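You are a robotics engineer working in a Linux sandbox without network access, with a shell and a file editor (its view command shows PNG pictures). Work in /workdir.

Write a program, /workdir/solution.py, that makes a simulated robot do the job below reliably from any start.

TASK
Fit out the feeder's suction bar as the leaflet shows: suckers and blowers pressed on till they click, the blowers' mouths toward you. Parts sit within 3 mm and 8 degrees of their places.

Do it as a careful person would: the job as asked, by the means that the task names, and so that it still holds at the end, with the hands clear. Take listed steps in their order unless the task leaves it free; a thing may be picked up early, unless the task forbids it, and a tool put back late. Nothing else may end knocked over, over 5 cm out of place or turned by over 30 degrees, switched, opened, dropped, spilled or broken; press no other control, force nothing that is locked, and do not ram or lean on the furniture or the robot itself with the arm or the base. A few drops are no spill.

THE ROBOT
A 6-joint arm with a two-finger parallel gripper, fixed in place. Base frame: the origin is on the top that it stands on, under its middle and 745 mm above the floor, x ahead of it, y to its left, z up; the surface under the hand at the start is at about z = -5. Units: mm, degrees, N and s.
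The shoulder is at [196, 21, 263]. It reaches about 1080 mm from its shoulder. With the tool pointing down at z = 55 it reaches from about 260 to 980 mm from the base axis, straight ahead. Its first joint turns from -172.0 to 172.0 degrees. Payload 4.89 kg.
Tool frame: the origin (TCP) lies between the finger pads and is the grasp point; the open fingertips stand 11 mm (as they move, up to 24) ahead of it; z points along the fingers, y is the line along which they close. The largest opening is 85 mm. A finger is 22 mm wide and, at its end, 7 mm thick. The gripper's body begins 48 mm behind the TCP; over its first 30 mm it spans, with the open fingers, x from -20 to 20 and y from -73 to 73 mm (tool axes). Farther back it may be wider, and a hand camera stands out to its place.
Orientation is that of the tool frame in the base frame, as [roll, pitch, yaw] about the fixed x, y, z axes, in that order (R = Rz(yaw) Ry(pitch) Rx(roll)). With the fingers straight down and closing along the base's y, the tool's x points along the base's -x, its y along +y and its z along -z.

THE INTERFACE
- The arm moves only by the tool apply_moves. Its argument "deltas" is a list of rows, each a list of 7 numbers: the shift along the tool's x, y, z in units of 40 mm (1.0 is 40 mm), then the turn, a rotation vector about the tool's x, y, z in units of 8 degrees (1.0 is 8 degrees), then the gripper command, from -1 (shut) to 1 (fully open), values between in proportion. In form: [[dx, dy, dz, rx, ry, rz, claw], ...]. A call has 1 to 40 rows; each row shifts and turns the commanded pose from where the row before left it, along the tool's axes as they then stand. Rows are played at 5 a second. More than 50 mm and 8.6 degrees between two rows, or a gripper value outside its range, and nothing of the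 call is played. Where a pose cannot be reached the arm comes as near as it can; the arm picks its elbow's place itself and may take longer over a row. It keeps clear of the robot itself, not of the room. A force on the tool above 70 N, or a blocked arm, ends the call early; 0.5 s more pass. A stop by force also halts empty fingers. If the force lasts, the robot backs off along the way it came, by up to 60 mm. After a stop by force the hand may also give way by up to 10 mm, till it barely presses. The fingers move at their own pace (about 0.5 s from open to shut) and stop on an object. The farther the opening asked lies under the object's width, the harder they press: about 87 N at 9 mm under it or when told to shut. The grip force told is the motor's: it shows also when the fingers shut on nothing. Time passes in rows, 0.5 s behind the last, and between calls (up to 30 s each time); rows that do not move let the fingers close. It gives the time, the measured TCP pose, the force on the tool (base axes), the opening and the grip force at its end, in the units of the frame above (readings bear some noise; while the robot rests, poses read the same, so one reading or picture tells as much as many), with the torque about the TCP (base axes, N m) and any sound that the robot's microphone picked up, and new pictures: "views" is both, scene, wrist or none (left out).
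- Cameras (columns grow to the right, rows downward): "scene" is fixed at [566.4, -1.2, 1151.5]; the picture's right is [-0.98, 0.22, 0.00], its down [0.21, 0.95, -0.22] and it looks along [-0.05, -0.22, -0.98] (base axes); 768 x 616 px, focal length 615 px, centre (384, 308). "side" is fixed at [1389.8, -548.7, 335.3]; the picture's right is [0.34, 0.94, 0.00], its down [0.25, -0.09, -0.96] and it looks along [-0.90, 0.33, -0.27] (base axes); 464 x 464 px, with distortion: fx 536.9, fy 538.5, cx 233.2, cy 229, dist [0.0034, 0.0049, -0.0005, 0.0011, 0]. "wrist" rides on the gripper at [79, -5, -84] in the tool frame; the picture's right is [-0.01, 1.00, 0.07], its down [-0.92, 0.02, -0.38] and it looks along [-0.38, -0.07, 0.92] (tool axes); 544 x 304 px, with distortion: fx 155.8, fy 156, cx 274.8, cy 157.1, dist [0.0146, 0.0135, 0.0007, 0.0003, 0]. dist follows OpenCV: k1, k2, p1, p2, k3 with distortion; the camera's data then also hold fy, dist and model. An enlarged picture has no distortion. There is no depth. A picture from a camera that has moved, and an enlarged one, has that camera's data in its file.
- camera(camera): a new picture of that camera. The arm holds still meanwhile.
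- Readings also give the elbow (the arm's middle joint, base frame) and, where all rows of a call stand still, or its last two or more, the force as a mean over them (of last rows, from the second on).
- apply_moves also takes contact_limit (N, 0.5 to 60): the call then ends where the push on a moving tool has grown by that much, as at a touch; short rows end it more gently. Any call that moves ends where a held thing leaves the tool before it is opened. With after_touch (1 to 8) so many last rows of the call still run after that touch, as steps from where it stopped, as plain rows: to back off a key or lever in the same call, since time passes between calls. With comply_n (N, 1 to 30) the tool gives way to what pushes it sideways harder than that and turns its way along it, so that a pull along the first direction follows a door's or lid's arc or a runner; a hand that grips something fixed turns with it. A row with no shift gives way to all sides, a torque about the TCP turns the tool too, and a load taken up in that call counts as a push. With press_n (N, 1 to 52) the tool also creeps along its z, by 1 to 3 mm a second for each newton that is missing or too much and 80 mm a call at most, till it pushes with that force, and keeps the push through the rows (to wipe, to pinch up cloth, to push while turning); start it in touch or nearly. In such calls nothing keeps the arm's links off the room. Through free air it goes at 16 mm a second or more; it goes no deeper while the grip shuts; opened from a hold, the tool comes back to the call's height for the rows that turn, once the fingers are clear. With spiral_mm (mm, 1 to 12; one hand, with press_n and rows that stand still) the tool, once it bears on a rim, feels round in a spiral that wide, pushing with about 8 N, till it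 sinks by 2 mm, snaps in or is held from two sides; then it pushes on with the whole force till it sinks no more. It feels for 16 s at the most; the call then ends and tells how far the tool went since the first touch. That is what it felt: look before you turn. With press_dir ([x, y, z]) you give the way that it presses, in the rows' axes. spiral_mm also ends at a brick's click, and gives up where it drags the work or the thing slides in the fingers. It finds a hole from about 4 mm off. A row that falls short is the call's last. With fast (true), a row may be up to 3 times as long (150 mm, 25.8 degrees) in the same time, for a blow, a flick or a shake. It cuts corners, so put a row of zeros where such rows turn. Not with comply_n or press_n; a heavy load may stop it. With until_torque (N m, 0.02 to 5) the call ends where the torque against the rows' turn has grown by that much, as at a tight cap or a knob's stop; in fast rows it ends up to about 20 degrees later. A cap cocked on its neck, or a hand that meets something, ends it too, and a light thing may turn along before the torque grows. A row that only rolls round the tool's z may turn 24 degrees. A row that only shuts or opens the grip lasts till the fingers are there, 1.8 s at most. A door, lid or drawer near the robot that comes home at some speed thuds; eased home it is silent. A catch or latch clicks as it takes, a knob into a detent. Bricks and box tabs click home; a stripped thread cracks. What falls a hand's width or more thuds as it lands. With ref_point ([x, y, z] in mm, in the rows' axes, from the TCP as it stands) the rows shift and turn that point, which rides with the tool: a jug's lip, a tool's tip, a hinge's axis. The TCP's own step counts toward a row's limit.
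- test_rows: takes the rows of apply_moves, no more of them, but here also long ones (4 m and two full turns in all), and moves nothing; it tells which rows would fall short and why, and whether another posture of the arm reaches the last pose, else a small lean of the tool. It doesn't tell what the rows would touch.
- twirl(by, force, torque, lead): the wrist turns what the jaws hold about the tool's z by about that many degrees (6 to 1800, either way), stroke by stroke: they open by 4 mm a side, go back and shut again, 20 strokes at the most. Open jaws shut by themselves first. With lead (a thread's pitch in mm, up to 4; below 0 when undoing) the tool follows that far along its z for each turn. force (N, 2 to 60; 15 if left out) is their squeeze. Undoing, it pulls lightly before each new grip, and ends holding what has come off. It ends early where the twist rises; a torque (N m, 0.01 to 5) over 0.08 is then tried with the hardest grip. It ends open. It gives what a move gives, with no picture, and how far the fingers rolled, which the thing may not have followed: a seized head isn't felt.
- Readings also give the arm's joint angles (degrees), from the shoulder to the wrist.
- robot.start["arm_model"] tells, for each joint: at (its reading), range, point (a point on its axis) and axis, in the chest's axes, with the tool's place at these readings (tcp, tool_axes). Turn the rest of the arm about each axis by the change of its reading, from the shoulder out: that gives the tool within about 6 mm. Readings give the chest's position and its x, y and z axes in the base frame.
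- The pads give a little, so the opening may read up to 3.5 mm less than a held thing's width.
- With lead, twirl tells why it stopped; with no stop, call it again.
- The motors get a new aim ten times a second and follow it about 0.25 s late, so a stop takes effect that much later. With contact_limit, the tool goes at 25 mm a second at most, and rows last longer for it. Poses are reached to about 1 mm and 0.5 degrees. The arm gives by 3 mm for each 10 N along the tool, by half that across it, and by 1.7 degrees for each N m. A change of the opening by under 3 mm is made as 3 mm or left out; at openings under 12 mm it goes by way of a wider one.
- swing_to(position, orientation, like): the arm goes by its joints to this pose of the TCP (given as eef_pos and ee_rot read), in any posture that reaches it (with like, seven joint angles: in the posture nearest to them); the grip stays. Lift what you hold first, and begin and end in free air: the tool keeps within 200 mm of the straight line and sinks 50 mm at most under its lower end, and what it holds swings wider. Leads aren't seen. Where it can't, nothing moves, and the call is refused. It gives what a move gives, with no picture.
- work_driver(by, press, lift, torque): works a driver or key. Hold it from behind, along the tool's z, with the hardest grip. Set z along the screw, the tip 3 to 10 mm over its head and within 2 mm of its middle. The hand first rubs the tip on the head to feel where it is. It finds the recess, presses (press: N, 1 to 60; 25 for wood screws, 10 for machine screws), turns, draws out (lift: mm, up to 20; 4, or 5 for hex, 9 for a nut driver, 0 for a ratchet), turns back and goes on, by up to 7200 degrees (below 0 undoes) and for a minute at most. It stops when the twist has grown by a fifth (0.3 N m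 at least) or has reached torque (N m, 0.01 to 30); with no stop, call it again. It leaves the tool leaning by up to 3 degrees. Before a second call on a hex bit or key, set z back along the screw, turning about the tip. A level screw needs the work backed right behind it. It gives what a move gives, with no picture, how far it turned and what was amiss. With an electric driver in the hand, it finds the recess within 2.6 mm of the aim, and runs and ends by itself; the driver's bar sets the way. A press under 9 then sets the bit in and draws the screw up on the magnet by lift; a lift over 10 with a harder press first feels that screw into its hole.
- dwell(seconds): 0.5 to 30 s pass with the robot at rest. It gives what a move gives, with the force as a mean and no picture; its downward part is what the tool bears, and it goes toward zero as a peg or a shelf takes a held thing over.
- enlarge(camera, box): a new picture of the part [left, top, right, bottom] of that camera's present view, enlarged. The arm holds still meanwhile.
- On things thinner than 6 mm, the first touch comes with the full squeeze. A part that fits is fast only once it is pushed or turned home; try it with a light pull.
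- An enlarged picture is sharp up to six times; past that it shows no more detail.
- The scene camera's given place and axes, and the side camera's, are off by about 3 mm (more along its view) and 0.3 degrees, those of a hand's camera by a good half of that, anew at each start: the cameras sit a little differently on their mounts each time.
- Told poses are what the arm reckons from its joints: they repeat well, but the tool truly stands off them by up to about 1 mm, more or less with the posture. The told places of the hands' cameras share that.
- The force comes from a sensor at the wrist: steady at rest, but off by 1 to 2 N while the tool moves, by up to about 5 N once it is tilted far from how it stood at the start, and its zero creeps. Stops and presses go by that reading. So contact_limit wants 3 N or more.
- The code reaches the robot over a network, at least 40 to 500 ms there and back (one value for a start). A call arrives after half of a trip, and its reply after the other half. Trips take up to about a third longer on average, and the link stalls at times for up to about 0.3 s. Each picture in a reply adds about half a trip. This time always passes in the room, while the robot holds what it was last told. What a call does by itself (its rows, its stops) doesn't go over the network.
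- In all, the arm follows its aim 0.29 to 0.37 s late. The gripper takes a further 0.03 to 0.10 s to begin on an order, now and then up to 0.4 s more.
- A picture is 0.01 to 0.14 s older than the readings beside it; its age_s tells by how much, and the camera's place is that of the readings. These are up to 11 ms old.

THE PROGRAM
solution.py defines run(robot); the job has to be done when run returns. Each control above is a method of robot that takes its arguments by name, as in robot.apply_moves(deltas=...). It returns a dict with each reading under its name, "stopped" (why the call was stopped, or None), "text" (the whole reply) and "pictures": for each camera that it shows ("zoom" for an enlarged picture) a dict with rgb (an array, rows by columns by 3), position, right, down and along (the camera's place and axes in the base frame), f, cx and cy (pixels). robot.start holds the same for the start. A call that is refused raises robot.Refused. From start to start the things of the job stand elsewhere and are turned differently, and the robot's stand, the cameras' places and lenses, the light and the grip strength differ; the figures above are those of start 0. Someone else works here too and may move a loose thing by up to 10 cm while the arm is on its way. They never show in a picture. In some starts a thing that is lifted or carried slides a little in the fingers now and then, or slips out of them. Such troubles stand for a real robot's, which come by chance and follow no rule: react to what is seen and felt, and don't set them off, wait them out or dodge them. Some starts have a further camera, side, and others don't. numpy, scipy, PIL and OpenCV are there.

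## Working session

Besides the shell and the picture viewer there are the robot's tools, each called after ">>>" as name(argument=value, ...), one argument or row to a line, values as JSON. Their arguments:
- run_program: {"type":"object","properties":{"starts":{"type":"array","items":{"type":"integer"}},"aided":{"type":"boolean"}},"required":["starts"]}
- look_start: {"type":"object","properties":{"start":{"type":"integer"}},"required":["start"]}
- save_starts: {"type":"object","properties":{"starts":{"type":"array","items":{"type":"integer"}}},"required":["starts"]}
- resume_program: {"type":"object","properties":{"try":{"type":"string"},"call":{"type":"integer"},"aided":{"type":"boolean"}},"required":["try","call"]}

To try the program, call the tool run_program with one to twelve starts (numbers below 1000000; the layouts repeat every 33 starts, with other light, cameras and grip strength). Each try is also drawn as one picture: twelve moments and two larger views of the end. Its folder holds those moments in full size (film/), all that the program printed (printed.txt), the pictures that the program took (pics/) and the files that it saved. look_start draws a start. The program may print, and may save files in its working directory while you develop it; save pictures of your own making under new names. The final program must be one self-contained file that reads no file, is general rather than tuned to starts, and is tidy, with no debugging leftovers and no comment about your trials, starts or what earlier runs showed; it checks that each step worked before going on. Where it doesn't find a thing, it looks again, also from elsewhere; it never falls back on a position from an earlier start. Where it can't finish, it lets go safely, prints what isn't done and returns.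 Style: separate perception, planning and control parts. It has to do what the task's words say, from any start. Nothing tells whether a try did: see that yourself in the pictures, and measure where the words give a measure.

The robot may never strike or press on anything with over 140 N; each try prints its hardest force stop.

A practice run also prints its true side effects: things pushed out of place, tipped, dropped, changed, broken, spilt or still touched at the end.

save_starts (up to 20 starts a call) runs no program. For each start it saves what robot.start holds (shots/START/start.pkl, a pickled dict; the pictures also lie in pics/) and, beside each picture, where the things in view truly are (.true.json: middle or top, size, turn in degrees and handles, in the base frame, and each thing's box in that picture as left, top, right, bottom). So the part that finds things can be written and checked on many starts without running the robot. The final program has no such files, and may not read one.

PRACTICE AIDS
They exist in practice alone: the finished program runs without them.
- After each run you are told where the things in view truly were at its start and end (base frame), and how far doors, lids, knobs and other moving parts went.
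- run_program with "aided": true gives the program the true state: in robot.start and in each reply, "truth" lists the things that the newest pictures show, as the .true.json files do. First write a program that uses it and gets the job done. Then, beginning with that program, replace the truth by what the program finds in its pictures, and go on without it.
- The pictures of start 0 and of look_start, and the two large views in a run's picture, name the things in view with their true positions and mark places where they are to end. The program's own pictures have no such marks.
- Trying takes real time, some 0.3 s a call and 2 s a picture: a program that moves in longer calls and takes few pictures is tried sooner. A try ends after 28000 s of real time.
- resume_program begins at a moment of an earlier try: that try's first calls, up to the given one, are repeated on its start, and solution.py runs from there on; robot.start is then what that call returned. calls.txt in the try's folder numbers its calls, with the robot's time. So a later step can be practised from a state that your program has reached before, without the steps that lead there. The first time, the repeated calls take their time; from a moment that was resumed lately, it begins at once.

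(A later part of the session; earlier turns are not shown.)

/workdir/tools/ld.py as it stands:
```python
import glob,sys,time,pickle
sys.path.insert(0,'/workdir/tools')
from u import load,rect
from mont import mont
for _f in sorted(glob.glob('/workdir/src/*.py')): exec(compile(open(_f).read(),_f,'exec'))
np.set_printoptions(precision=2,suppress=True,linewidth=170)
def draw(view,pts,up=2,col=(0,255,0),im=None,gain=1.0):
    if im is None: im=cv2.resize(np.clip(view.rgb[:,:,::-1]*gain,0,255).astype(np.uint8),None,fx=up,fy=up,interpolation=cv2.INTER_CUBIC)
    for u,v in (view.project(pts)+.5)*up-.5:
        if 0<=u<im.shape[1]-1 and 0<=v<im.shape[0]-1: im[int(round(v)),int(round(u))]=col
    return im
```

```bash
cd /workdir; ls; wc -l src/*.py dev/*.py; cat src/00_head.py src/14_arm.py
```

```text
__pycache__
dev
pics
runs
shots
solution.py
src
start0
tools
   157 src/00_head.py
   250 src/12_bar.py
   115 src/14_arm.py
   234 src/20_view.py
    69 src/22_findbar.py
    99 src/24_bench.py
   182 src/26_parts.py
   218 src/30_world.py
   270 src/32_plans.py
   181 src/40_arm.py
   178 src/42_scout.py
   302 src/44_job.py
    59 dev/common.py
    35 dev/drops.py
    25 dev/e1.py
    28 dev/e2.py
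    34 dev/e3.py
    46 dev/e4.py
    19 dev/e5.py
    19 dev/e6.py
    37 dev/e7.py
    16 dev/leads.py
    45 dev/lib0.py
    13 dev/short.py
    11 dev/sv.py
  2642 total
"""Fit out the feeder's suction bar: sleeves first, then suckers, then blowers.

The file has four parts: models (parts, bar, arm), perception, planning and control.
Lengths are in mm, angles in degrees, forces in N; poses are 4 x 4 matrices in the base frame.
"""
import itertools
from contextlib import suppress
from dataclasses import dataclass, replace
from functools import cached_property, lru_cache

import cv2
import numpy as np
from scipy import ndimage
from scipy.spatial.transform import Rotation

# ======================================================================================
# Models
# ======================================================================================

X, Y, Z = np.eye(3)


def shift(vector):
    pose = np.eye(4)
    pose[:3, 3] = vector
    return pose


def turn(rotation_vector):
    pose = np.eye(4)
    pose[:3, :3] = cv2.Rodrigues(np.radians(np.asarray(rotation_vector, float)))[0]
    return pose


def inverse(pose):
    result = np.eye(4)
    result[:3, :3] = pose[:3, :3].T
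    result[:3, 3] = -pose[:3, 3] @ pose[:3, :3]
    return result


def apply(pose, points):
    return np.asarray(points, float) @ pose[:3, :3].T + pose[:3, 3]


def unit(vectors):
    return vectors / np.maximum(np.linalg.norm(vectors, axis=-1, keepdims=True), 1e-12)


def wrap(angle):
    return (angle + 180.0) % 360.0 - 180.0


def azimuth(vector):
    return np.degrees(np.arctan2(vector[1], vector[0]))


def angle_between(a, b):
    return np.degrees(np.arccos(np.clip(unit(a) @ unit(b), -1, 1)))


def rotation_between(a, b):
    """Rotation vector, in the axes of pose a, that leads to pose b."""
    return Rotation.from_matrix(a[:3, :3].T @ b[:3, :3]).as_rotvec(degrees=True)


def is_near(a, b, limit):
    """Whether two poses differ by less than so many millimetres and degrees."""
    return max(np.linalg.norm(a[:3, 3] - b[:3, 3]), np.linalg.norm(rotation_between(a, b))) < limit


def hand_pose(position, yaw, lean=0.0):
    """Fingers down, the camera's side toward yaw; a lean above zero lifts the camera's side."""
    return shift(position) @ turn(Z * yaw) @ turn(X * 180) @ turn(Y * lean)


def line_of_poses(start, end, step, angle_step=8.0):
    """Poses from start (left out) to end, along a straight line and about one axis."""
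    way, twist = end[:3, 3] - start[:3, 3], rotation_between(start, end)
    count = int(np.ceil(max(np.linalg.norm(way) / step, np.linalg.norm(twist) / angle_step, 1)))
    return [shift(way * k / count) @ start @ turn(twist * k / count) for k in range(1, count + 1)]


def circle(centre, radius, count):
    """A level circle as a contour: rows of a point and the tangent there."""
    a = np.linspace(0, 2 * np.pi, count, endpoint=False)
    out = np.c_[np.cos(a), np.sin(a), 0 * a]
    return np.c_[np.asarray(centre, float) + radius * out, np.cross(Z, out)]


def segment(a, b, spacing):
    """A straight edge as a contour."""
    a, b = np.asarray(a, float), np.asarray(b, float)
    count = max(int(np.linalg.norm(b - a) / spacing), 1)
    t = (np.arange(count)[:, None] + 0.5) / count
    return np.c_[a + t * (b - a), np.tile(unit(b - a), (count, 1))]


def scaled(pose, scale):
    return pose @ np.diag([scale, scale, scale, 1.0])


def signed_length(excess):
    """Distance to a solid from how far a point exceeds each of its bounds; below zero inside."""
    return np.linalg.norm(np.maximum(excess, 0), axis=-1) + np.minimum(excess.max(-1), 0)


class Box:
    """A solid between two corners, given in the axes of a pose."""

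    def __init__(self, pose, corner, opposite):
        corner, opposite = np.asarray(corner, float), np.asarray(opposite, float)
        self.pose = pose @ shift((corner + opposite) / 2)
        self.half = np.abs(opposite - corner) / 2

    def distance(self, points):
        return signed_length(np.abs(apply(inverse(self.pose), points)) - self.half)

    def corners(self, grown=0.0):
        return apply(self.pose, np.array(list(itertools.product((-1, 1), repeat=3))) * (self.half + grown))

    def surface(self, spacing):
        runs = [np.linspace(-1, 1, int(np.ceil(2 * half / spacing)) + 1) for half in self.half]
        grid = np.stack(np.meshgrid(*runs), -1).reshape(-1, 3)
        return apply(self.pose, grid[np.abs(grid).max(1) == 1] * self.half)

    def hides(self, eye, points):
        to_box = inverse(self.pose)
        start = apply(to_box, eye)
        way = apply(to_box, points) - start + 1e-9
        a, b = (-self.half - start) / way, (self.half - start) / way
        enter, leave = np.minimum(a, b).max(-1), np.maximum(a, b).min(-1)
        return (enter < leave) & (enter < 1) & (leave > 0)


class Capsule:
    """A round bar with round ends."""

    def __init__(self, start, end, radius):
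        self.start, self.end, self.radius = np.asarray(start, float), np.asarray(end, float), radius

    def distance(self, points):
        way = self.end - self.start
        along = np.clip((points - self.start) @ way / (way @ way), 0, 1)
        return np.linalg.norm(points - self.start - along[..., None] * way, axis=-1) - self.radius

    def balls(self):
        """Rows of centre and radius that fill it."""
        count = int(np.linalg.norm(self.end - self.start) / self.radius * 2) + 2
        return np.c_[np.linspace(self.start, self.end, count), np.full(count, self.radius)]

    def hides(self, eye, points):
        centres = self.balls()[:, :3] - eye
        ahead = unit(points - eye) @ centres.T
        return np.any((centres ** 2).sum(1) - ahead ** 2 < self.radius ** 2, -1)


FULL_OPENING, FINGER_HALF_WIDTH, FINGER_REACH = 85.0, 11.0, 24.0
STAND_PLATE = Box(np.eye(4), (-122, -222, 55), (154, 130, 102))
STAND = (STAND_PLATE, Box(np.eye(4), (-122, -122, -20), (122, 122, 55)),
         Capsule((-80, -170, 100), (-80, -170, 1200), 40), Capsule((60, 0, 150), (60, 0, 280), 75))


@lru_cache
def finger_boxes(opening):
    """The pads, their backings and the linkage behind them, in tool axes."""
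    inner = opening / 2
    tip = np.interp(opening, (30, 50, 70, FULL_OPENING), (FINGER_REACH, 21.7, 17, 11))
    spans = [(FINGER_HALF_WIDTH, inner, inner + 7, tip, tip - 38), (8, inner, inner + 13, tip - 3, tip - 38),
             (19.5, inner, inner + 15, tip - 37, tip - 78), (14, inner, inner + 31, tip - 42, tip - 60),
             (14, inner, inner + 42, tip - 60, tip - 78), (20, 0, 61 + 0.3 * inner, tip - 76, -100)]
    return [Box(np.eye(4), (-x, side * y0, z0), (x, side * y1, z1))
            for x, y0, y1, z0, z1 in spans for side in (1, -1)]


class Hand:
    """The gripper's shape, with the camera on one side and a housing on the other."""

    def __init__(self, camera_pose):
        self.camera_pose = camera_pose
        self.eye = camera_pose[:3, 3]
        camera = self.eye - 16 * camera_pose[:3, 2]
        housing = Box(np.eye(4), (-57, -18, -73), (-20, 18, -120)).surface(12)
        self._rigid = np.vstack([np.c_[housing, np.zeros(len(housing))], [[*camera, 24]],
                                 Capsule(camera, (35, 0, -125), 12).balls(),
                                 Capsule((0, 0, -120), (0, 0, -200), 43).balls()])
        self._balls = {}

    def balls(self, opening):
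        """Rows of centre and radius that cover the hand, in tool axes."""
        opening = round(opening)
        if opening not in self._balls:
            skin = np.vstack([box.surface(5 if k < 4 else 11) for k, box in enumerate(finger_boxes(opening))])
            self._balls[opening] = np.vstack([np.c_[skin, np.zeros(len(skin))], self._rigid])
        return self._balls[opening]

    @staticmethod
    def blockers(pose, opening):
        return [Box(pose @ box.pose, -box.half - 1, box.half + 1) for box in finger_boxes(round(opening))]


class Kinematics:
    """The six-joint arm, elbow up, with its lengths taken from the robot's own arm model."""
    MOVING = [0, 1, 3, 4, 5, 6]

    def __init__(self, start):
        model = start["arm_model"]
        point, across = np.array(model["point"], float), np.array(model["axis"][1])
        self.root = point[0] + start["chest position"]
        self.upper, self.fore = (np.linalg.norm(np.cross(point[k + 1] - point[k], across)) for k in (2, 3))
        self.shoulder_side, self.fore_side, self.wrist_side = ((point[k] - point[0]) @ across for k in (1, 4, 5))
        to_tool, tool_axis = model["tcp"] - point[5], np.array(model["axis"][6])
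        self.hand = to_tool @ tool_axis
        self.wrist = np.linalg.norm(np.cross(to_tool, tool_axis))
        self.limits = np.array(model["range"], float)[self.MOVING] + [4, -4]
        self.limits[2] = 14, 153     # keep away from the stretched and the folded elbow
        self.limits[4] = 22, 158     # and from the stretched wrist

    def _chain(self, joints):
        """The arm plane's normal, elbow and forearm's end in that plane, and the tool's pose."""
        swing, shoulder, elbow, nod, sway, roll = joints
        plane = shift(self.root) @ turn(Z * swing)
        at_elbow = plane @ turn(Y * shoulder) @ shift(Z * self.upper)
        at_wrist = at_elbow @ turn(Y * elbow) @ shift(Z * self.fore)
        tool = (at_wrist @ turn(Y * -nod) @ shift((self.wrist, self.wrist_side, 0)) @ turn(X * (90 - sway))
                @ turn(Y * 180) @ turn(Z * roll) @ shift(Z * self.hand))
        return plane[:3, 1], at_elbow[:3, 3], at_wrist[:3, 3], tool

    def pose(self, joints):
        return self._chain(joints)[3]

    def links(self, joints):
        """Shoulder, upper arm, forearm, elbow and the three wrist housings."""
        side, elbow, wrist, tool = self._chain(joints)
        corner, head = wrist + side * self.wrist_side, apply(tool, -Z * self.hand)
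        return [Capsule(self.root, self.root + side * (self.shoulder_side + 20), 66),
                Capsule(self.root + side * self.shoulder_side, elbow + side * self.shoulder_side, 58),
                Capsule(elbow + side * self.fore_side, wrist + side * self.fore_side, 48),
                Capsule(elbow, elbow + side * (self.shoulder_side + 12), 66),
                Capsule(wrist - side * 25, corner, 46),
                Capsule(corner + unit(corner - head) * 30, head, 46),
                Capsule(head - tool[:3, 2] * 30, head + tool[:3, 2] * 40, 46)]

    def joints(self, pose):
        """The joint angles that reach a pose, or None."""
        x_axis, z_axis = pose[:3, 0], pose[:3, 2]
        head = pose[:3, 3] - z_axis * self.hand - self.root
        radius = np.hypot(*head[:2])
        if radius < self.wrist_side + 40:
            return None
        swing = np.arctan2(head[1], head[0]) - np.arcsin(self.wrist_side / radius)
        out, side = np.array([np.cos(swing), np.sin(swing), 0]), np.array([-np.sin(swing), np.cos(swing), 0])
        pitch = np.arctan2(-z_axis @ out, -z_axis[2])
        link = out * np.cos(pitch) - Z * np.sin(pitch)
        wrist = head - link * self.wrist
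        u, v = wrist @ out, wrist[2]
        bend = (u * u + v * v - self.upper ** 2 - self.fore ** 2) / (2 * self.upper * self.fore)
        if abs(bend) > 1:
            return None
        elbow = np.arccos(bend)
        shoulder = np.arctan2(u, v) - np.arctan2(self.fore * np.sin(elbow), self.upper + self.fore * bend)
        joints = np.degrees([swing, shoulder, elbow, shoulder + elbow - pitch,
                             np.arccos(np.clip(z_axis @ side, -1, 1)),
                             np.arctan2(pose[:3, 1] @ link, -x_axis @ link)])
        return joints if np.all((joints > self.limits[:, 0]) & (joints < self.limits[:, 1])) else None

    def within_reach(self, position, nearest, farthest):
        """The position moved straight toward or away from the first joint into a range of distances."""
        out = (position - self.root) * (1, 1, 0)
        return position - out + unit(out) * np.clip(np.linalg.norm(out), nearest, farthest)
```

```bash
cd /workdir; cat src/30_world.py; cat /tmp/t6.py
```

```text
# ======================================================================================
# Planning
# ======================================================================================


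class World:
    """What is known of the bench, and how much room it leaves the arm."""
    BENCH, BAR, PARTS, THINGS, ROBOT, WALL = range(6)
    AMPLE = np.array([14.0, 14.0, 14.0, 35.0, 20.0, 14.0])

    def __init__(self, kinematics, hand):
        self.kinematics, self.hand = kinematics, hand
        self.bar = None
        self.height_map = None
        self.loose = []      # parts on the bench
        self.seated = {}     # parts on the bar, by (kind, seat)

    def parts(self, but=None):
        return [part for part in (*self.loose, *self.seated.values()) if part is not but]

    def near(self, part, reach):
        """The other parts and the pieces of the bar that are within some reach of a part."""
        return [thing for thing in self.parts(part) + self.bar.boxes if thing.distance(part.middle) < reach]

    def free_seats(self, kind):
        return [seat for seat in kind.seats if (kind, seat) not in self.seated]

    def missing(self, kind):
        return len(self.free_seats(kind)) > sum(part.kind is kind for part in self.loose)

    def is_vacant(self, point):
        return all(part.distance(point) > 2 for part in self.parts())

    def gaps(self, pose, opening, held=None, ignore=None):
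        """The room to spare toward the bench, the bar, the parts, other things, the robot and the wall.

        Below zero, the pose is too tight. A held part is given in tool axes.
        """
        joints = self.kinematics.joints(pose)
        if joints is None:
            return np.full_like(self.AMPLE, -100.0)
        balls = self.hand.balls(opening)
        hand = np.c_[apply(pose, balls[:, :3]), balls[:, 3] + 0.8 + 0.04 * (FINGER_REACH - balls[:, 2])]
        if held is not None:
            hand = np.vstack([hand, np.c_[apply(pose, held.points), np.full(len(held.points), -1.0)]])
        links = self.kinematics.links(joints)
        upper, fore, elbow, *wrist = (link.balls() for link in links[1:])
        outer = np.vstack([hand, *wrist])
        gaps = self.AMPLE.copy()
        gaps[self.ROBOT] = min(gap(STAND + (links[0],), outer) - 8, gap(links[1:3], hand) - 8,
                               gap(links[1:2], wrist[-1]) - 8, gap(STAND[2:3], np.vstack([upper[6:], fore])) - 8)
        if self.bar is None:
            gaps[self.WALL] = joints[1] + 5     # until the wall's place is known, the upper arm stays upright
        else:
            low = outer[outer[:, 2] - outer[:, 3] < self.bar.centre[2] + 75]
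            gaps[self.BENCH] = np.min(outer[:, 2] - outer[:, 3]) - self.bar.bench_level
            arm = np.vstack([outer, elbow])
            gaps[self.WALL] = ROOM_BEHIND_BAR - np.max(apply(inverse(self.bar.pose), arm[:, :3])[:, 1] + arm[:, 3])
            if len(low):
                middle = low[:, :3].mean(0)
                span = np.max(np.linalg.norm(low[:, :3] - middle, axis=1) + low[:, 3]) + 14
                gaps[self.BAR] = gap([box for box in self.bar.boxes if box.distance(middle) < span], low)
                gaps[self.PARTS] = gap([part for part in self.parts(ignore)
                                        if np.linalg.norm(part.middle - middle) < span + 35], low)
        if self.height_map is not None:
            beyond_shoulder = np.linalg.norm(upper[:, :2] - self.kinematics.root[:2], axis=1) > 240
            arm = np.vstack([outer, fore, upper[beyond_shoulder]])
            # The map overstates low things most, so low down some overlap with it is borne.
            arm[:, 3] -= np.interp(arm[:, 2] - self.bar.bench_level, (20, 150), (22, 8))
            gaps[self.THINGS] = gap([self.height_map], arm)
        return np.minimum(gaps, self.AMPLE)

    def tightness(self, poses, opening, held=None, ignore=None):
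        """A cost for how little room there is at some poses; infinite if one of them is too tight."""
        least = self.AMPLE
        for pose in poses:
            least = np.minimum(least, self.gaps(pose, opening, held, ignore))
            if least.min() < 0:
                return np.inf
        return (1 - least / self.AMPLE) ** 3 @ (0, 15, 20, 90, 50, 20)

    def open_spots(self):
        """Some spots on the bench that are handy and have room around them, each with a cost."""
        spots = apply(self.bar.pose, lattice((X, 420, 35), (Y, 420, 35))) * (1, 1, 0) + Z * self.bar.bench_level
        things = self.bar.boxes + self.parts() + [self.height_map, STAND_PLATE]
        room = np.min([thing.distance(spots + Z * 5) for thing in things], 0)
        costs = (np.maximum(100 - room, 0) + 0.03 * np.linalg.norm(spots - self.bar.centre, axis=1)
                 + 0.3 * np.linalg.norm([self.kinematics.within_reach(spot, 380, 720) - spot for spot in spots], axis=1))
        chosen = []
        for k in np.argsort(costs):
            if len(chosen) < 12 and room[k] > 45 and all(np.linalg.norm(spots[k] - spot) > 75 for _, spot in chosen):
                chosen.append((costs[k], spots[k]))
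        return chosen


def gap(things, balls):
    """The least distance between some things and some balls."""
    return min((np.min(thing.distance(balls[:, :3]) - balls[:, 3]) for thing in things), default=np.inf)


def backed_off(pose, distances):
    return [pose @ shift(-Z * distance) for distance in distances]


def raised(pose, heights):
    return [shift(Z * height) @ pose for height in heights]


def effort(world, start, goal):
    """A cost for the way from a pose, if one is given, to a goal; infinite if that is out of reach."""
    there, here = (None if pose is None else world.kinematics.joints(pose) for pose in (goal, start))
    if there is None or here is None:
        return np.inf if there is None else 0.0
    return 0.02 * np.linalg.norm(goal[:3, 3] - start[:3, 3]) + 0.04 * abs(there[-1] - here[-1])


def cheapest(candidates, further_cost, enough=40):
    """The cheapest of some (cost, choice), or (inf, None). A further cost, which takes time to work
    out, is added to the most promising ones until enough of them have proved feasible."""
    best = (np.inf, None)
    for cost, choice in sorted(candidates, key=lambda candidate: candidate[0]):
        if cost >= best[0] or enough == 0:
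            break
        cost += further_cost(choice)
        enough -= cost < np.inf
        if cost < best[0]:
            best = (cost, choice)
    return best


LOOKOUT_LEVEL = 400.0


def viewpoint(world, position, yaw, opening):
    """A free pose near a position, with the fingers down and the camera's side about toward yaw."""
    candidates = [(abs(twist) + 0.3 * abs(aside) + 0.3 * (nearest - 330) + 0.3 * up,
                   hand_pose(world.kinematics.within_reach(position + np.cross(Z, unit(position)) * aside,
                                                           nearest, 760) + Z * up, yaw + twist))
                  for twist in (0, 20, -20) for aside in (0, 80, -80, 160, -160)
                  for nearest in (330, 400, 470) for up in (0, 40)]
    return cheapest(candidates, lambda pose: world.tightness([pose], opening))[1]


def lookouts(world, frame, opening):
    """High poses round the origin of a frame, from which the wrist camera looks over the bench."""
    poses = [viewpoint(world, apply(frame, (x, y, 0)) * (1, 1, 0) + Z * LOOKOUT_LEVEL,
                       azimuth(frame[:3, 0]) + yaw, opening)
             for x, y, yaw in ((260, 0, 180), (0, 170, 90), (-260, 0, 0), (0, -170, -90))]
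    return [pose for pose in poses if pose is not None]


def close_viewpoints(world, spot, opening, start):
    """Up to two poses from which the wrist camera has a slanting, open view of a spot, from different sides."""
    things = [thing for thing in world.parts() + world.bar.boxes if 8 < thing.distance(spot) < 120]
    around = spot + lattice((X, 10, 10), (Y, 10, 10))

    def further_cost(pose):
        eye = apply(pose, world.hand.eye)
        hidden = np.mean(np.any([thing.hides(eye, around) for thing in things], 0))
        return 150 * hidden + world.tightness(raised(pose, (0, 60, 140)), opening)

    candidates = [(abs(lean + 20) + 0.2 * distance, yaw, hand_pose(spot, yaw, lean) @ shift((20, 0, -distance)))
                  for yaw in range(0, 360, 30) for lean in (-20, 0, 20) for distance in (115, 160)]
    for _ in range(2):
        pose = cheapest([(cost + effort(world, start, pose), pose) for cost, _, pose in candidates], further_cost)[1]
        if pose is not None:
            yield pose
            candidates = [c for c in candidates if abs(wrap(c[1] - azimuth(pose[:3, 1]) - 90)) > 70]


def joint_path(kinematics, stations, step):
    """Poses along straight runs in joint space, no farther apart than one row of a move may go."""
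    poses = []
    for a, b in zip(stations, stations[1:]):
        fine = [kinematics.pose(joints) for joints in np.linspace(a, b, 13)]
        rows = [max(np.linalg.norm(q[:3, 3] - p[:3, 3]) / step, np.linalg.norm(rotation_between(p, q)) / 7.5,
                    np.abs(b - a).max() / 120) for p, q in zip(fine, fine[1:])]
        progress = np.r_[0, np.cumsum(rows)]
        shares = np.interp(np.linspace(0, progress[-1], int(np.ceil(progress[-1])) + 1), progress, np.linspace(0, 1, 13))
        poses += [kinematics.pose(a + (b - a) * share) for share in shares[1:]]
    return poses


def route(world, start, start_joints, goal, opening, held):
    """The lowest way from one pose to another with as much room as there is at its ends, or else
    the roomiest one. None if all are too tight."""
    kinematics = world.kinematics

    def over(pose, level, drawn_in):
        position = np.array([*pose[:2, 3], max(pose[2, 3], level)])
        if drawn_in:
            return hand_pose(kinematics.within_reach(position, 440, 740), azimuth(pose[:3, 1]) + 90)
        return shift(position - pose[:3, 3]) @ pose

    def shortfall(gaps):
        return np.max(np.maximum(wanted - gaps, 0) + 4 * np.maximum(np.minimum(wanted, 6) - gaps - 2, 0))

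    at_start = world.gaps(start, opening, held) if kinematics.joints(start) is not None else world.AMPLE
    wanted = np.minimum(at_start, world.gaps(goal, opening, held))
    needed = np.minimum(wanted, 2) - (2, 2, 2, 15, 8, 8)
    best = (np.inf, None)
    for level, out, back in itertools.product((0, 110, 150, 200, 280, LOOKOUT_LEVEL), (False, True), (False, True)):
        stations = [kinematics.joints(pose) for pose in (over(start, level, out), over(goal, level, back), goal)]
        if any(joints is None for joints in stations) or ((out or back) and level < 150):
            continue
        stations = [start_joints] + stations[int(np.abs(stations[0] - start_joints).max() < 1):]
        least = wanted
        for pose in joint_path(kinematics, stations, 16):
            least = np.minimum(least, world.gaps(pose, opening, held))
            if np.any(least < needed) or shortfall(least) > best[0] - 2:
                break
        else:
            best = (shortfall(least), joint_path(kinematics, stations, 40 if held is None else 30))
            if best[0] < 3:
                break
    return best[1]


exec(open('tools/ld.py').read()); exec(open('tools/cases.py').read())
w,D=undump('runs/031_start13/dump1.pkl')
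p=min(w.loose,key=lambda p:np.linalg.norm(p.middle-(-118,-407,0)))
print(p.middle,apply(inverse(w.bar.pose),p.middle))
i,j=np.round((p.middle-w.height_map.origin)[:2]/10).astype(int)
print((w.height_map.heights[i-10:i+13,j-10:j+13]/10).astype(int))
for lean in (0,20,-20):
  for yaw in (0,180):
    pose=hand_on(p.grip_point,azimuth(p.axis)+yaw,lean,w.bar.bench_level)
    print(lean,yaw,w.gaps(pose,30,ignore=p),w.gaps(pose@shift(-Z*55),30,ignore=p))
print(plan_grasp(w,p,D['pose'],True) is None,plan_grasp(w,p,D['pose'],False) is None)
```

```bash
cd /workdir; cat src/32_plans.py
```

```text
HOVER = 55.0             # the hand comes in and leaves along its fingers by this much
LIFT = 45.0              # a part goes straight up from the bench, and down to it, by this much
STAND_OFF = 25.0         # a part waits so far over its seat that the camera sees both
LEANS = (0, -10, 10, -20, 20, -30, 30, -37, 40, 46, 52, 58)


@dataclass
class Load:
    """What the hand holds."""
    part: Part           # in tool axes
    width: float         # between the pads


@dataclass
class Grasp:
    part: Part
    pose: np.ndarray     # of the hand
    width: float
    opening: float       # on the way in
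    flipped: bool = False

    @property
    def hover(self):
        return self.pose @ shift(-Z * HOVER)

    @cached_property
    def load(self):
        """Flipped, a part with two like ends has the other one as its top."""
        part = self.part.turned(self.part.pose[:3, 0] * 180 * self.flipped)
        return Load(part.at(inverse(self.pose) @ part.pose), self.width)

    def moved_to(self, part):
        """The same grasp of a part that was seen anew, or None if that rests in another way."""
        if part.pose[2, :3] @ self.part.pose[2, :3] < 0.99:
            return None
        yaw = 0.0 if abs(part.axis[2]) > 0.9 else wrap(azimuth(part.axis) - azimuth(self.part.axis))
        swapped = part.kind.reversible and abs(yaw) > 90
        motion = shift(part.grip_point) @ turn(Z * (yaw + 180 * swapped)) @ shift(-self.part.grip_point)
        return Grasp(part, motion @ self.pose, self.width, self.opening, self.flipped != swapped)


@dataclass
class Placement:
    pose: np.ndarray     # of the hand when it lets go
    opening: float       # to let go
    descent: float       # length of the straight way down to it
    seat: Seat = None    # none on the bench


@dataclass
class Stroke:
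    """Work on a part that is on the bar: the hand comes in to the first pose and leaves from the last."""
    poses: list
    opening: float


def pad_contact(held):
    """The length of a part's widest band that lies between the pads."""
    z = np.arange(0.25, held.kind.height, 0.5)
    band = apply(held.frame, z[np.interp(z, *zip(*held.kind.outline)) >= held.kind.grip[1], None] * Z)
    return 0.5 * np.sum((np.abs(band[:, 0]) < FINGER_HALF_WIDTH - 1.5) & (band[:, 2] < FINGER_REACH - 0.5))


def mouth_gap(hand, load, opening):
    """How near the fingers come to the mouth of a blower that they take by its body."""
    if not load.part.kind.has_mouth or load.width > load.part.width:
        return np.inf
    fingers = np.vstack([hand.balls(load.width), hand.balls(opening)])[:, :3]
    way_in = Z * np.array([0, 1.7, 3.4, 10])[:, None, None]
    return load.part.mouth_distance(fingers[fingers[:, 2] > -20] - way_in).min()


def fingertip_edge(pose):
    """The middle of the lower edge of the fingertips."""
    return min(apply(pose, [(side * FINGER_HALF_WIDTH, 0, FINGER_REACH) for side in (1, -1)]), key=lambda p: p[2])


def hand_on(point, yaw, lean, floor, side=0.0, depth=8.0):
    """The hand with a point so deep between its fingertips, but no lower than a floor allows."""
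    pose = hand_pose(point, yaw, lean) @ shift((side, 0, depth - FINGER_REACH))
    return shift(Z * max(floor + (1.3 if lean else 2.5) - fingertip_edge(pose)[2], 0)) @ pose


def holds_on_standing(part, bar):
    """Rows of cost, hand pose, width and whether the part counts as flipped."""
    ahead = azimuth((part if part.kind.has_mouth else bar).pose[:3, 0])
    for yaw, lean in itertools.product(range(0, 360, 15), LEANS):
        for side, depth in ((0, 9), (5, 9), (-5, 9), (0, 2)):
            yield (abs(lean - 40 * (part.axis[2] < 0)) + 2 * abs(side) + 9 - depth,
                   hand_on(part.grip_point, ahead + yaw, lean, bar.bench_level, side, depth), part.width, False)


def holds_on_lying(part, bar):
    """A blower on its side is best taken from mouth to back, since the hand can then lean far toward its top."""
    if part.kind.has_mouth and part.pose[2, 0] < -0.5:
        holds = [(0, apply(part.frame, Z * z), part.width, False) for z in (part.kind.grip[0], 18, 27)]
    elif part.kind.has_mouth:
        span = (MOUTH_X[1] + 1) * part.scale + part.width / 2
        head = apply(part.frame, Z * np.mean(MOUTH_Z)) + unit(part.pose[:3, 0] * (1, 1, 0)) * (span - part.width) / 2
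        holds = [(0, head, span, False), (20, part.grip_point, part.width, False)]
    else:
        holds = [(abs(along), part.grip_point + part.axis * along, part.width, along < 0)
                 for along in (1, 5, -1, -5)[:4 if part.kind.reversible else 1]]
    for (cost, point, width, flipped), yaw, lean in itertools.product(holds, (0, 180), LEANS):
        yield cost + 0.2 * abs(lean), hand_on(point, azimuth(part.axis) + yaw, lean, bar.bench_level), width, flipped


def holds_endwise(part, bar):
    """A lying part taken by its two ends. That only serves to bring it into the open."""
    length = np.ptp(part.points @ unit(part.axis * (1, 1, 0)))
    for yaw, lean, side in itertools.product((90, -90), LEANS, (0, 5, -5)):
        pose = hand_on((part.foot + part.top) / 2, azimuth(part.axis) + yaw, lean, bar.bench_level, side)
        yield 40 + abs(lean) + abs(side), pose, length, False


def plan_lift(world, grasp):
    """The cost and the poses of taking a grasped part away, straight up or else back along the fingers."""
    up = raised(grasp.pose, (8, 25, LIFT))
    back = up[:1] + backed_off(up[0], (18, 36, HOVER))
    return cheapest([(0, up), (5, back)],
                    lambda poses: 0.3 * world.tightness(poses, grasp.width, grasp.load.part, grasp.part))


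def grasp_cost(world, grasp):
    if pad_contact(grasp.load.part) < 5 or mouth_gap(world.hand, grasp.load, grasp.opening) < 1.2:
        return np.inf
    cost = world.tightness(backed_off(grasp.pose, (0, 12, 30, HOVER)), grasp.opening, ignore=grasp.part)
    if cost < np.inf:
        eye = apply(grasp.hover, world.hand.eye)
        hidden = np.any([thing.hides(eye, grasp.part.points) for thing in world.near(grasp.part, 80)], 0)
        cost += 40 * np.mean(hidden) + plan_lift(world, grasp)[0]
    return cost


def placement_cost(world, load, placement):
    pose = placement.pose
    cost = world.tightness(backed_off(pose, (0, 15, HOVER)), placement.opening)
    if cost < np.inf:
        cost += 0.3 * world.tightness(raised(pose, (placement.descent / 2, placement.descent)), load.width)
        neighbours = [part for (_, seat), part in world.seated.items() if seat != placement.seat]
        if gap(neighbours, np.c_[apply(pose, load.part.points), np.ones(len(load.part.points))]) < 0:
            return np.inf
    return cost


def seat_candidates(world, load, seat):
    """Ways to bring a load down on a seat. What stays short of home slides or is pressed down."""
    kind, bar = load.part.kind, world.bar
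    home, travel = bar.home(kind, seat), kind.travel * bar.scale
    hand = home @ inverse(load.part.pose)
    lean = angle_between(hand[:3, 2], -Z)
    least, most = max(bar.centre[2] + 1.5 - fingertip_edge(hand)[2], 0), travel - kind.engagement
    if least > most or lean > 68 or apply(hand, world.hand.eye)[2] < bar.centre[2] + seat.height + 10:
        return
    square = azimuth(bar.pose[:3, 0]) - azimuth(hand[:3, 1])
    spins = [(square + spin, 30 * kind.has_mouth) for spin in range(0, 360, 15)] + [(0, 0)] * kind.has_mouth
    for (spin, twisting), short in itertools.product(spins, {least, min(least + 8, most), most}):
        pose = shift(Z * short) @ home @ turn(Z * spin) @ inverse(load.part.pose)
        for spare, more in ((9, 0), (3.5, 6)):
            yield (0.6 * lean + 4 * short + twisting + more,
                   Placement(pose, load.width + spare, travel - short + STAND_OFF, seat))


def plan_seating(world, load, start=None):
    """The cost and the best way of bringing a load on a free seat."""
    return cheapest([(cost + effort(world, start, placement.pose), placement)
                     for seat in world.free_seats(load.part.kind)
                     for cost, placement in seat_candidates(world, load, seat)],
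                    lambda placement: placement_cost(world, load, placement))


def restful_leans(held):
    """Costs and leans of the hand at which a held part is near to resting, the right way up if possible."""
    def miss(rest, lean):
        up, wanted = (hand_pose(0 * Z, 0, lean) @ held.pose)[2, :3], rest[2, :3]
        if held.kind.has_mouth:
            return angle_between(up, wanted)
        return abs(angle_between(np.abs(up) if held.kind.reversible else up, Z) - angle_between(wanted, Z))

    for rest in resting_poses(held.kind):
        lean = min(range(-38, 60, 2), key=lambda lean: miss(rest, lean) + 0.1 * abs(lean))
        if miss(rest, lean) < (3 if abs(rest[2, 2]) > 0.9 else 30):
            yield angle_between(rest[:3, 2], Z) + 2 * miss(rest, lean), lean


def plan_set_down(world, load, start=None):
    """The cost and the best way of putting a load on the bench where it is easy to take again."""
    def further_cost(placement):
        part, cost = load.part.at(placement.pose @ load.part.pose), 0.0
        if abs(part.axis[2]) < 0.9:
            retake = hand_on(part.top, azimuth(-part.axis), LEANS[-1], world.bar.bench_level)
            cost = world.tightness(backed_off(retake, (0, HOVER + 25)) + raised(retake, [LIFT]), 40)
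        return cost if cost == np.inf else cost + placement_cost(world, load, placement)

    candidates = []
    for (unrest, lean), (crowding, spot) in itertools.product(restful_leans(load.part), world.open_spots()):
        for yaw in range(0, 360, 30):
            pose = hand_pose(spot, yaw, lean) @ shift(-load.part.middle)
            lowest = min(apply(pose, load.part.points)[:, 2].min(), fingertip_edge(pose)[2] - 1.3)
            pose = shift(Z * (spot[2] - lowest)) @ pose
            candidates.append((unrest + crowding + effort(world, start, pose), Placement(pose, load.width + 8, LIFT)))
    return cheapest(candidates, further_cost, 15)


def plan_grasp(world, part, start, for_seat):
    """The best grasp of a part to bring it either on a seat or into the open, or None."""
    onward_costs = {}

    def further_cost(grasp):
        held = grasp.load.part
        mouth = held.pose[:3, 0] * part.kind.has_mouth
        key = (round(grasp.width), *np.round(held.middle), *np.round(held.axis * 20), *np.round(mouth * 5))
        cost = grasp_cost(world, grasp) if onward_costs.get(key, 0) < np.inf else np.inf
        if cost < np.inf and key not in onward_costs:
            onward_costs[key] = (plan_seating if for_seat else plan_set_down)(world, grasp.load)[0]
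        return cost + onward_costs.get(key, 0)

    if abs(part.axis[2]) > 0.9:
        holds = holds_on_standing(part, world.bar)
    else:
        holds = [*holds_on_lying(part, world.bar), *(() if for_seat else holds_endwise(part, world.bar))]
    return cheapest([(cost + more + effort(world, start, pose), Grasp(part, pose, width, width + spare, flipped))
                     for cost, pose, width, flipped in holds for spare, more in ((12, 0), (5, 8))], further_cost)[1]


def choose_grasp(world, kind, start):
    """A grasp that brings a part of this kind on a seat, or at least into the open, or that takes
    a neighbour out of its way. None if there is no such grasp."""
    parts = sorted((part for part in world.loose if part.kind is kind), key=lambda part: part.distance(start[:3, 3]))
    neighbours = [other for part in parts for other in world.loose
                  if other.kind is not kind and other.distance(part.middle) < 50]
    options = [(part, True) for part in parts] + [(part, False) for part in parts + neighbours]
    return next(filter(None, (plan_grasp(world, part, start, for_seat) for part, for_seat in options)), None)


def best_stroke(world, part, start, candidates):
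    def further_cost(stroke):
        poses = stroke.poses + [pose for end in {0, len(stroke.poses) - 1}
                                for pose in backed_off(stroke.poses[end], (20, HOVER))]
        cost = world.tightness(poses, stroke.opening, ignore=part)
        if cost < np.inf and np.ptp([world.kinematics.joints(pose)[-1] for pose in poses]) > 200:
            return np.inf
        return cost

    return cheapest([(cost + effort(world, start, stroke.poses[0]), stroke) for cost, stroke in candidates],
                    further_cost)[1]


def plan_twist(world, part, angle, start):
    """A stroke that turns a blower in its hole by an angle, or by a share of it where room is short."""
    candidates, opening = [], part.width + 7
    for yaw, lean in itertools.product((0, 180), LEANS):
        grip = hand_on(part.top - Z * 6, azimuth(part.pose[:3, 0]) + yaw, lean, -np.inf)
        if mouth_gap(world.hand, Grasp(part, grip, part.width, opening).load, opening) > 0.4:
            for share in (1, 0.5, 0.25):
                angles = np.linspace(0, angle * share, int(abs(angle) * share / 7) + 2)
                arc = [shift(part.middle) @ turn(Z * a) @ shift(-part.middle) @ grip for a in angles]
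                candidates.append((abs(lean) + 200 * (1 - share), Stroke(arc, opening)))
    return best_stroke(world, part, start, candidates)


def plan_press(world, point, opening, start, part=None):
    """A stroke that sets the fingertips, or their lower edge if the hand has to lean, on a point."""
    along_bar = azimuth(world.bar.pose[:3, 0])
    return best_stroke(world, part, start, [
        (2 * abs(lean), Stroke([hand_pose(point, along_bar + yaw, lean)
                                @ shift((FINGER_HALF_WIDTH * np.sign(lean), 0, -FINGER_REACH))], opening))
        for yaw in range(0, 360, 15) for lean in range(-30, 31, 6)])
```

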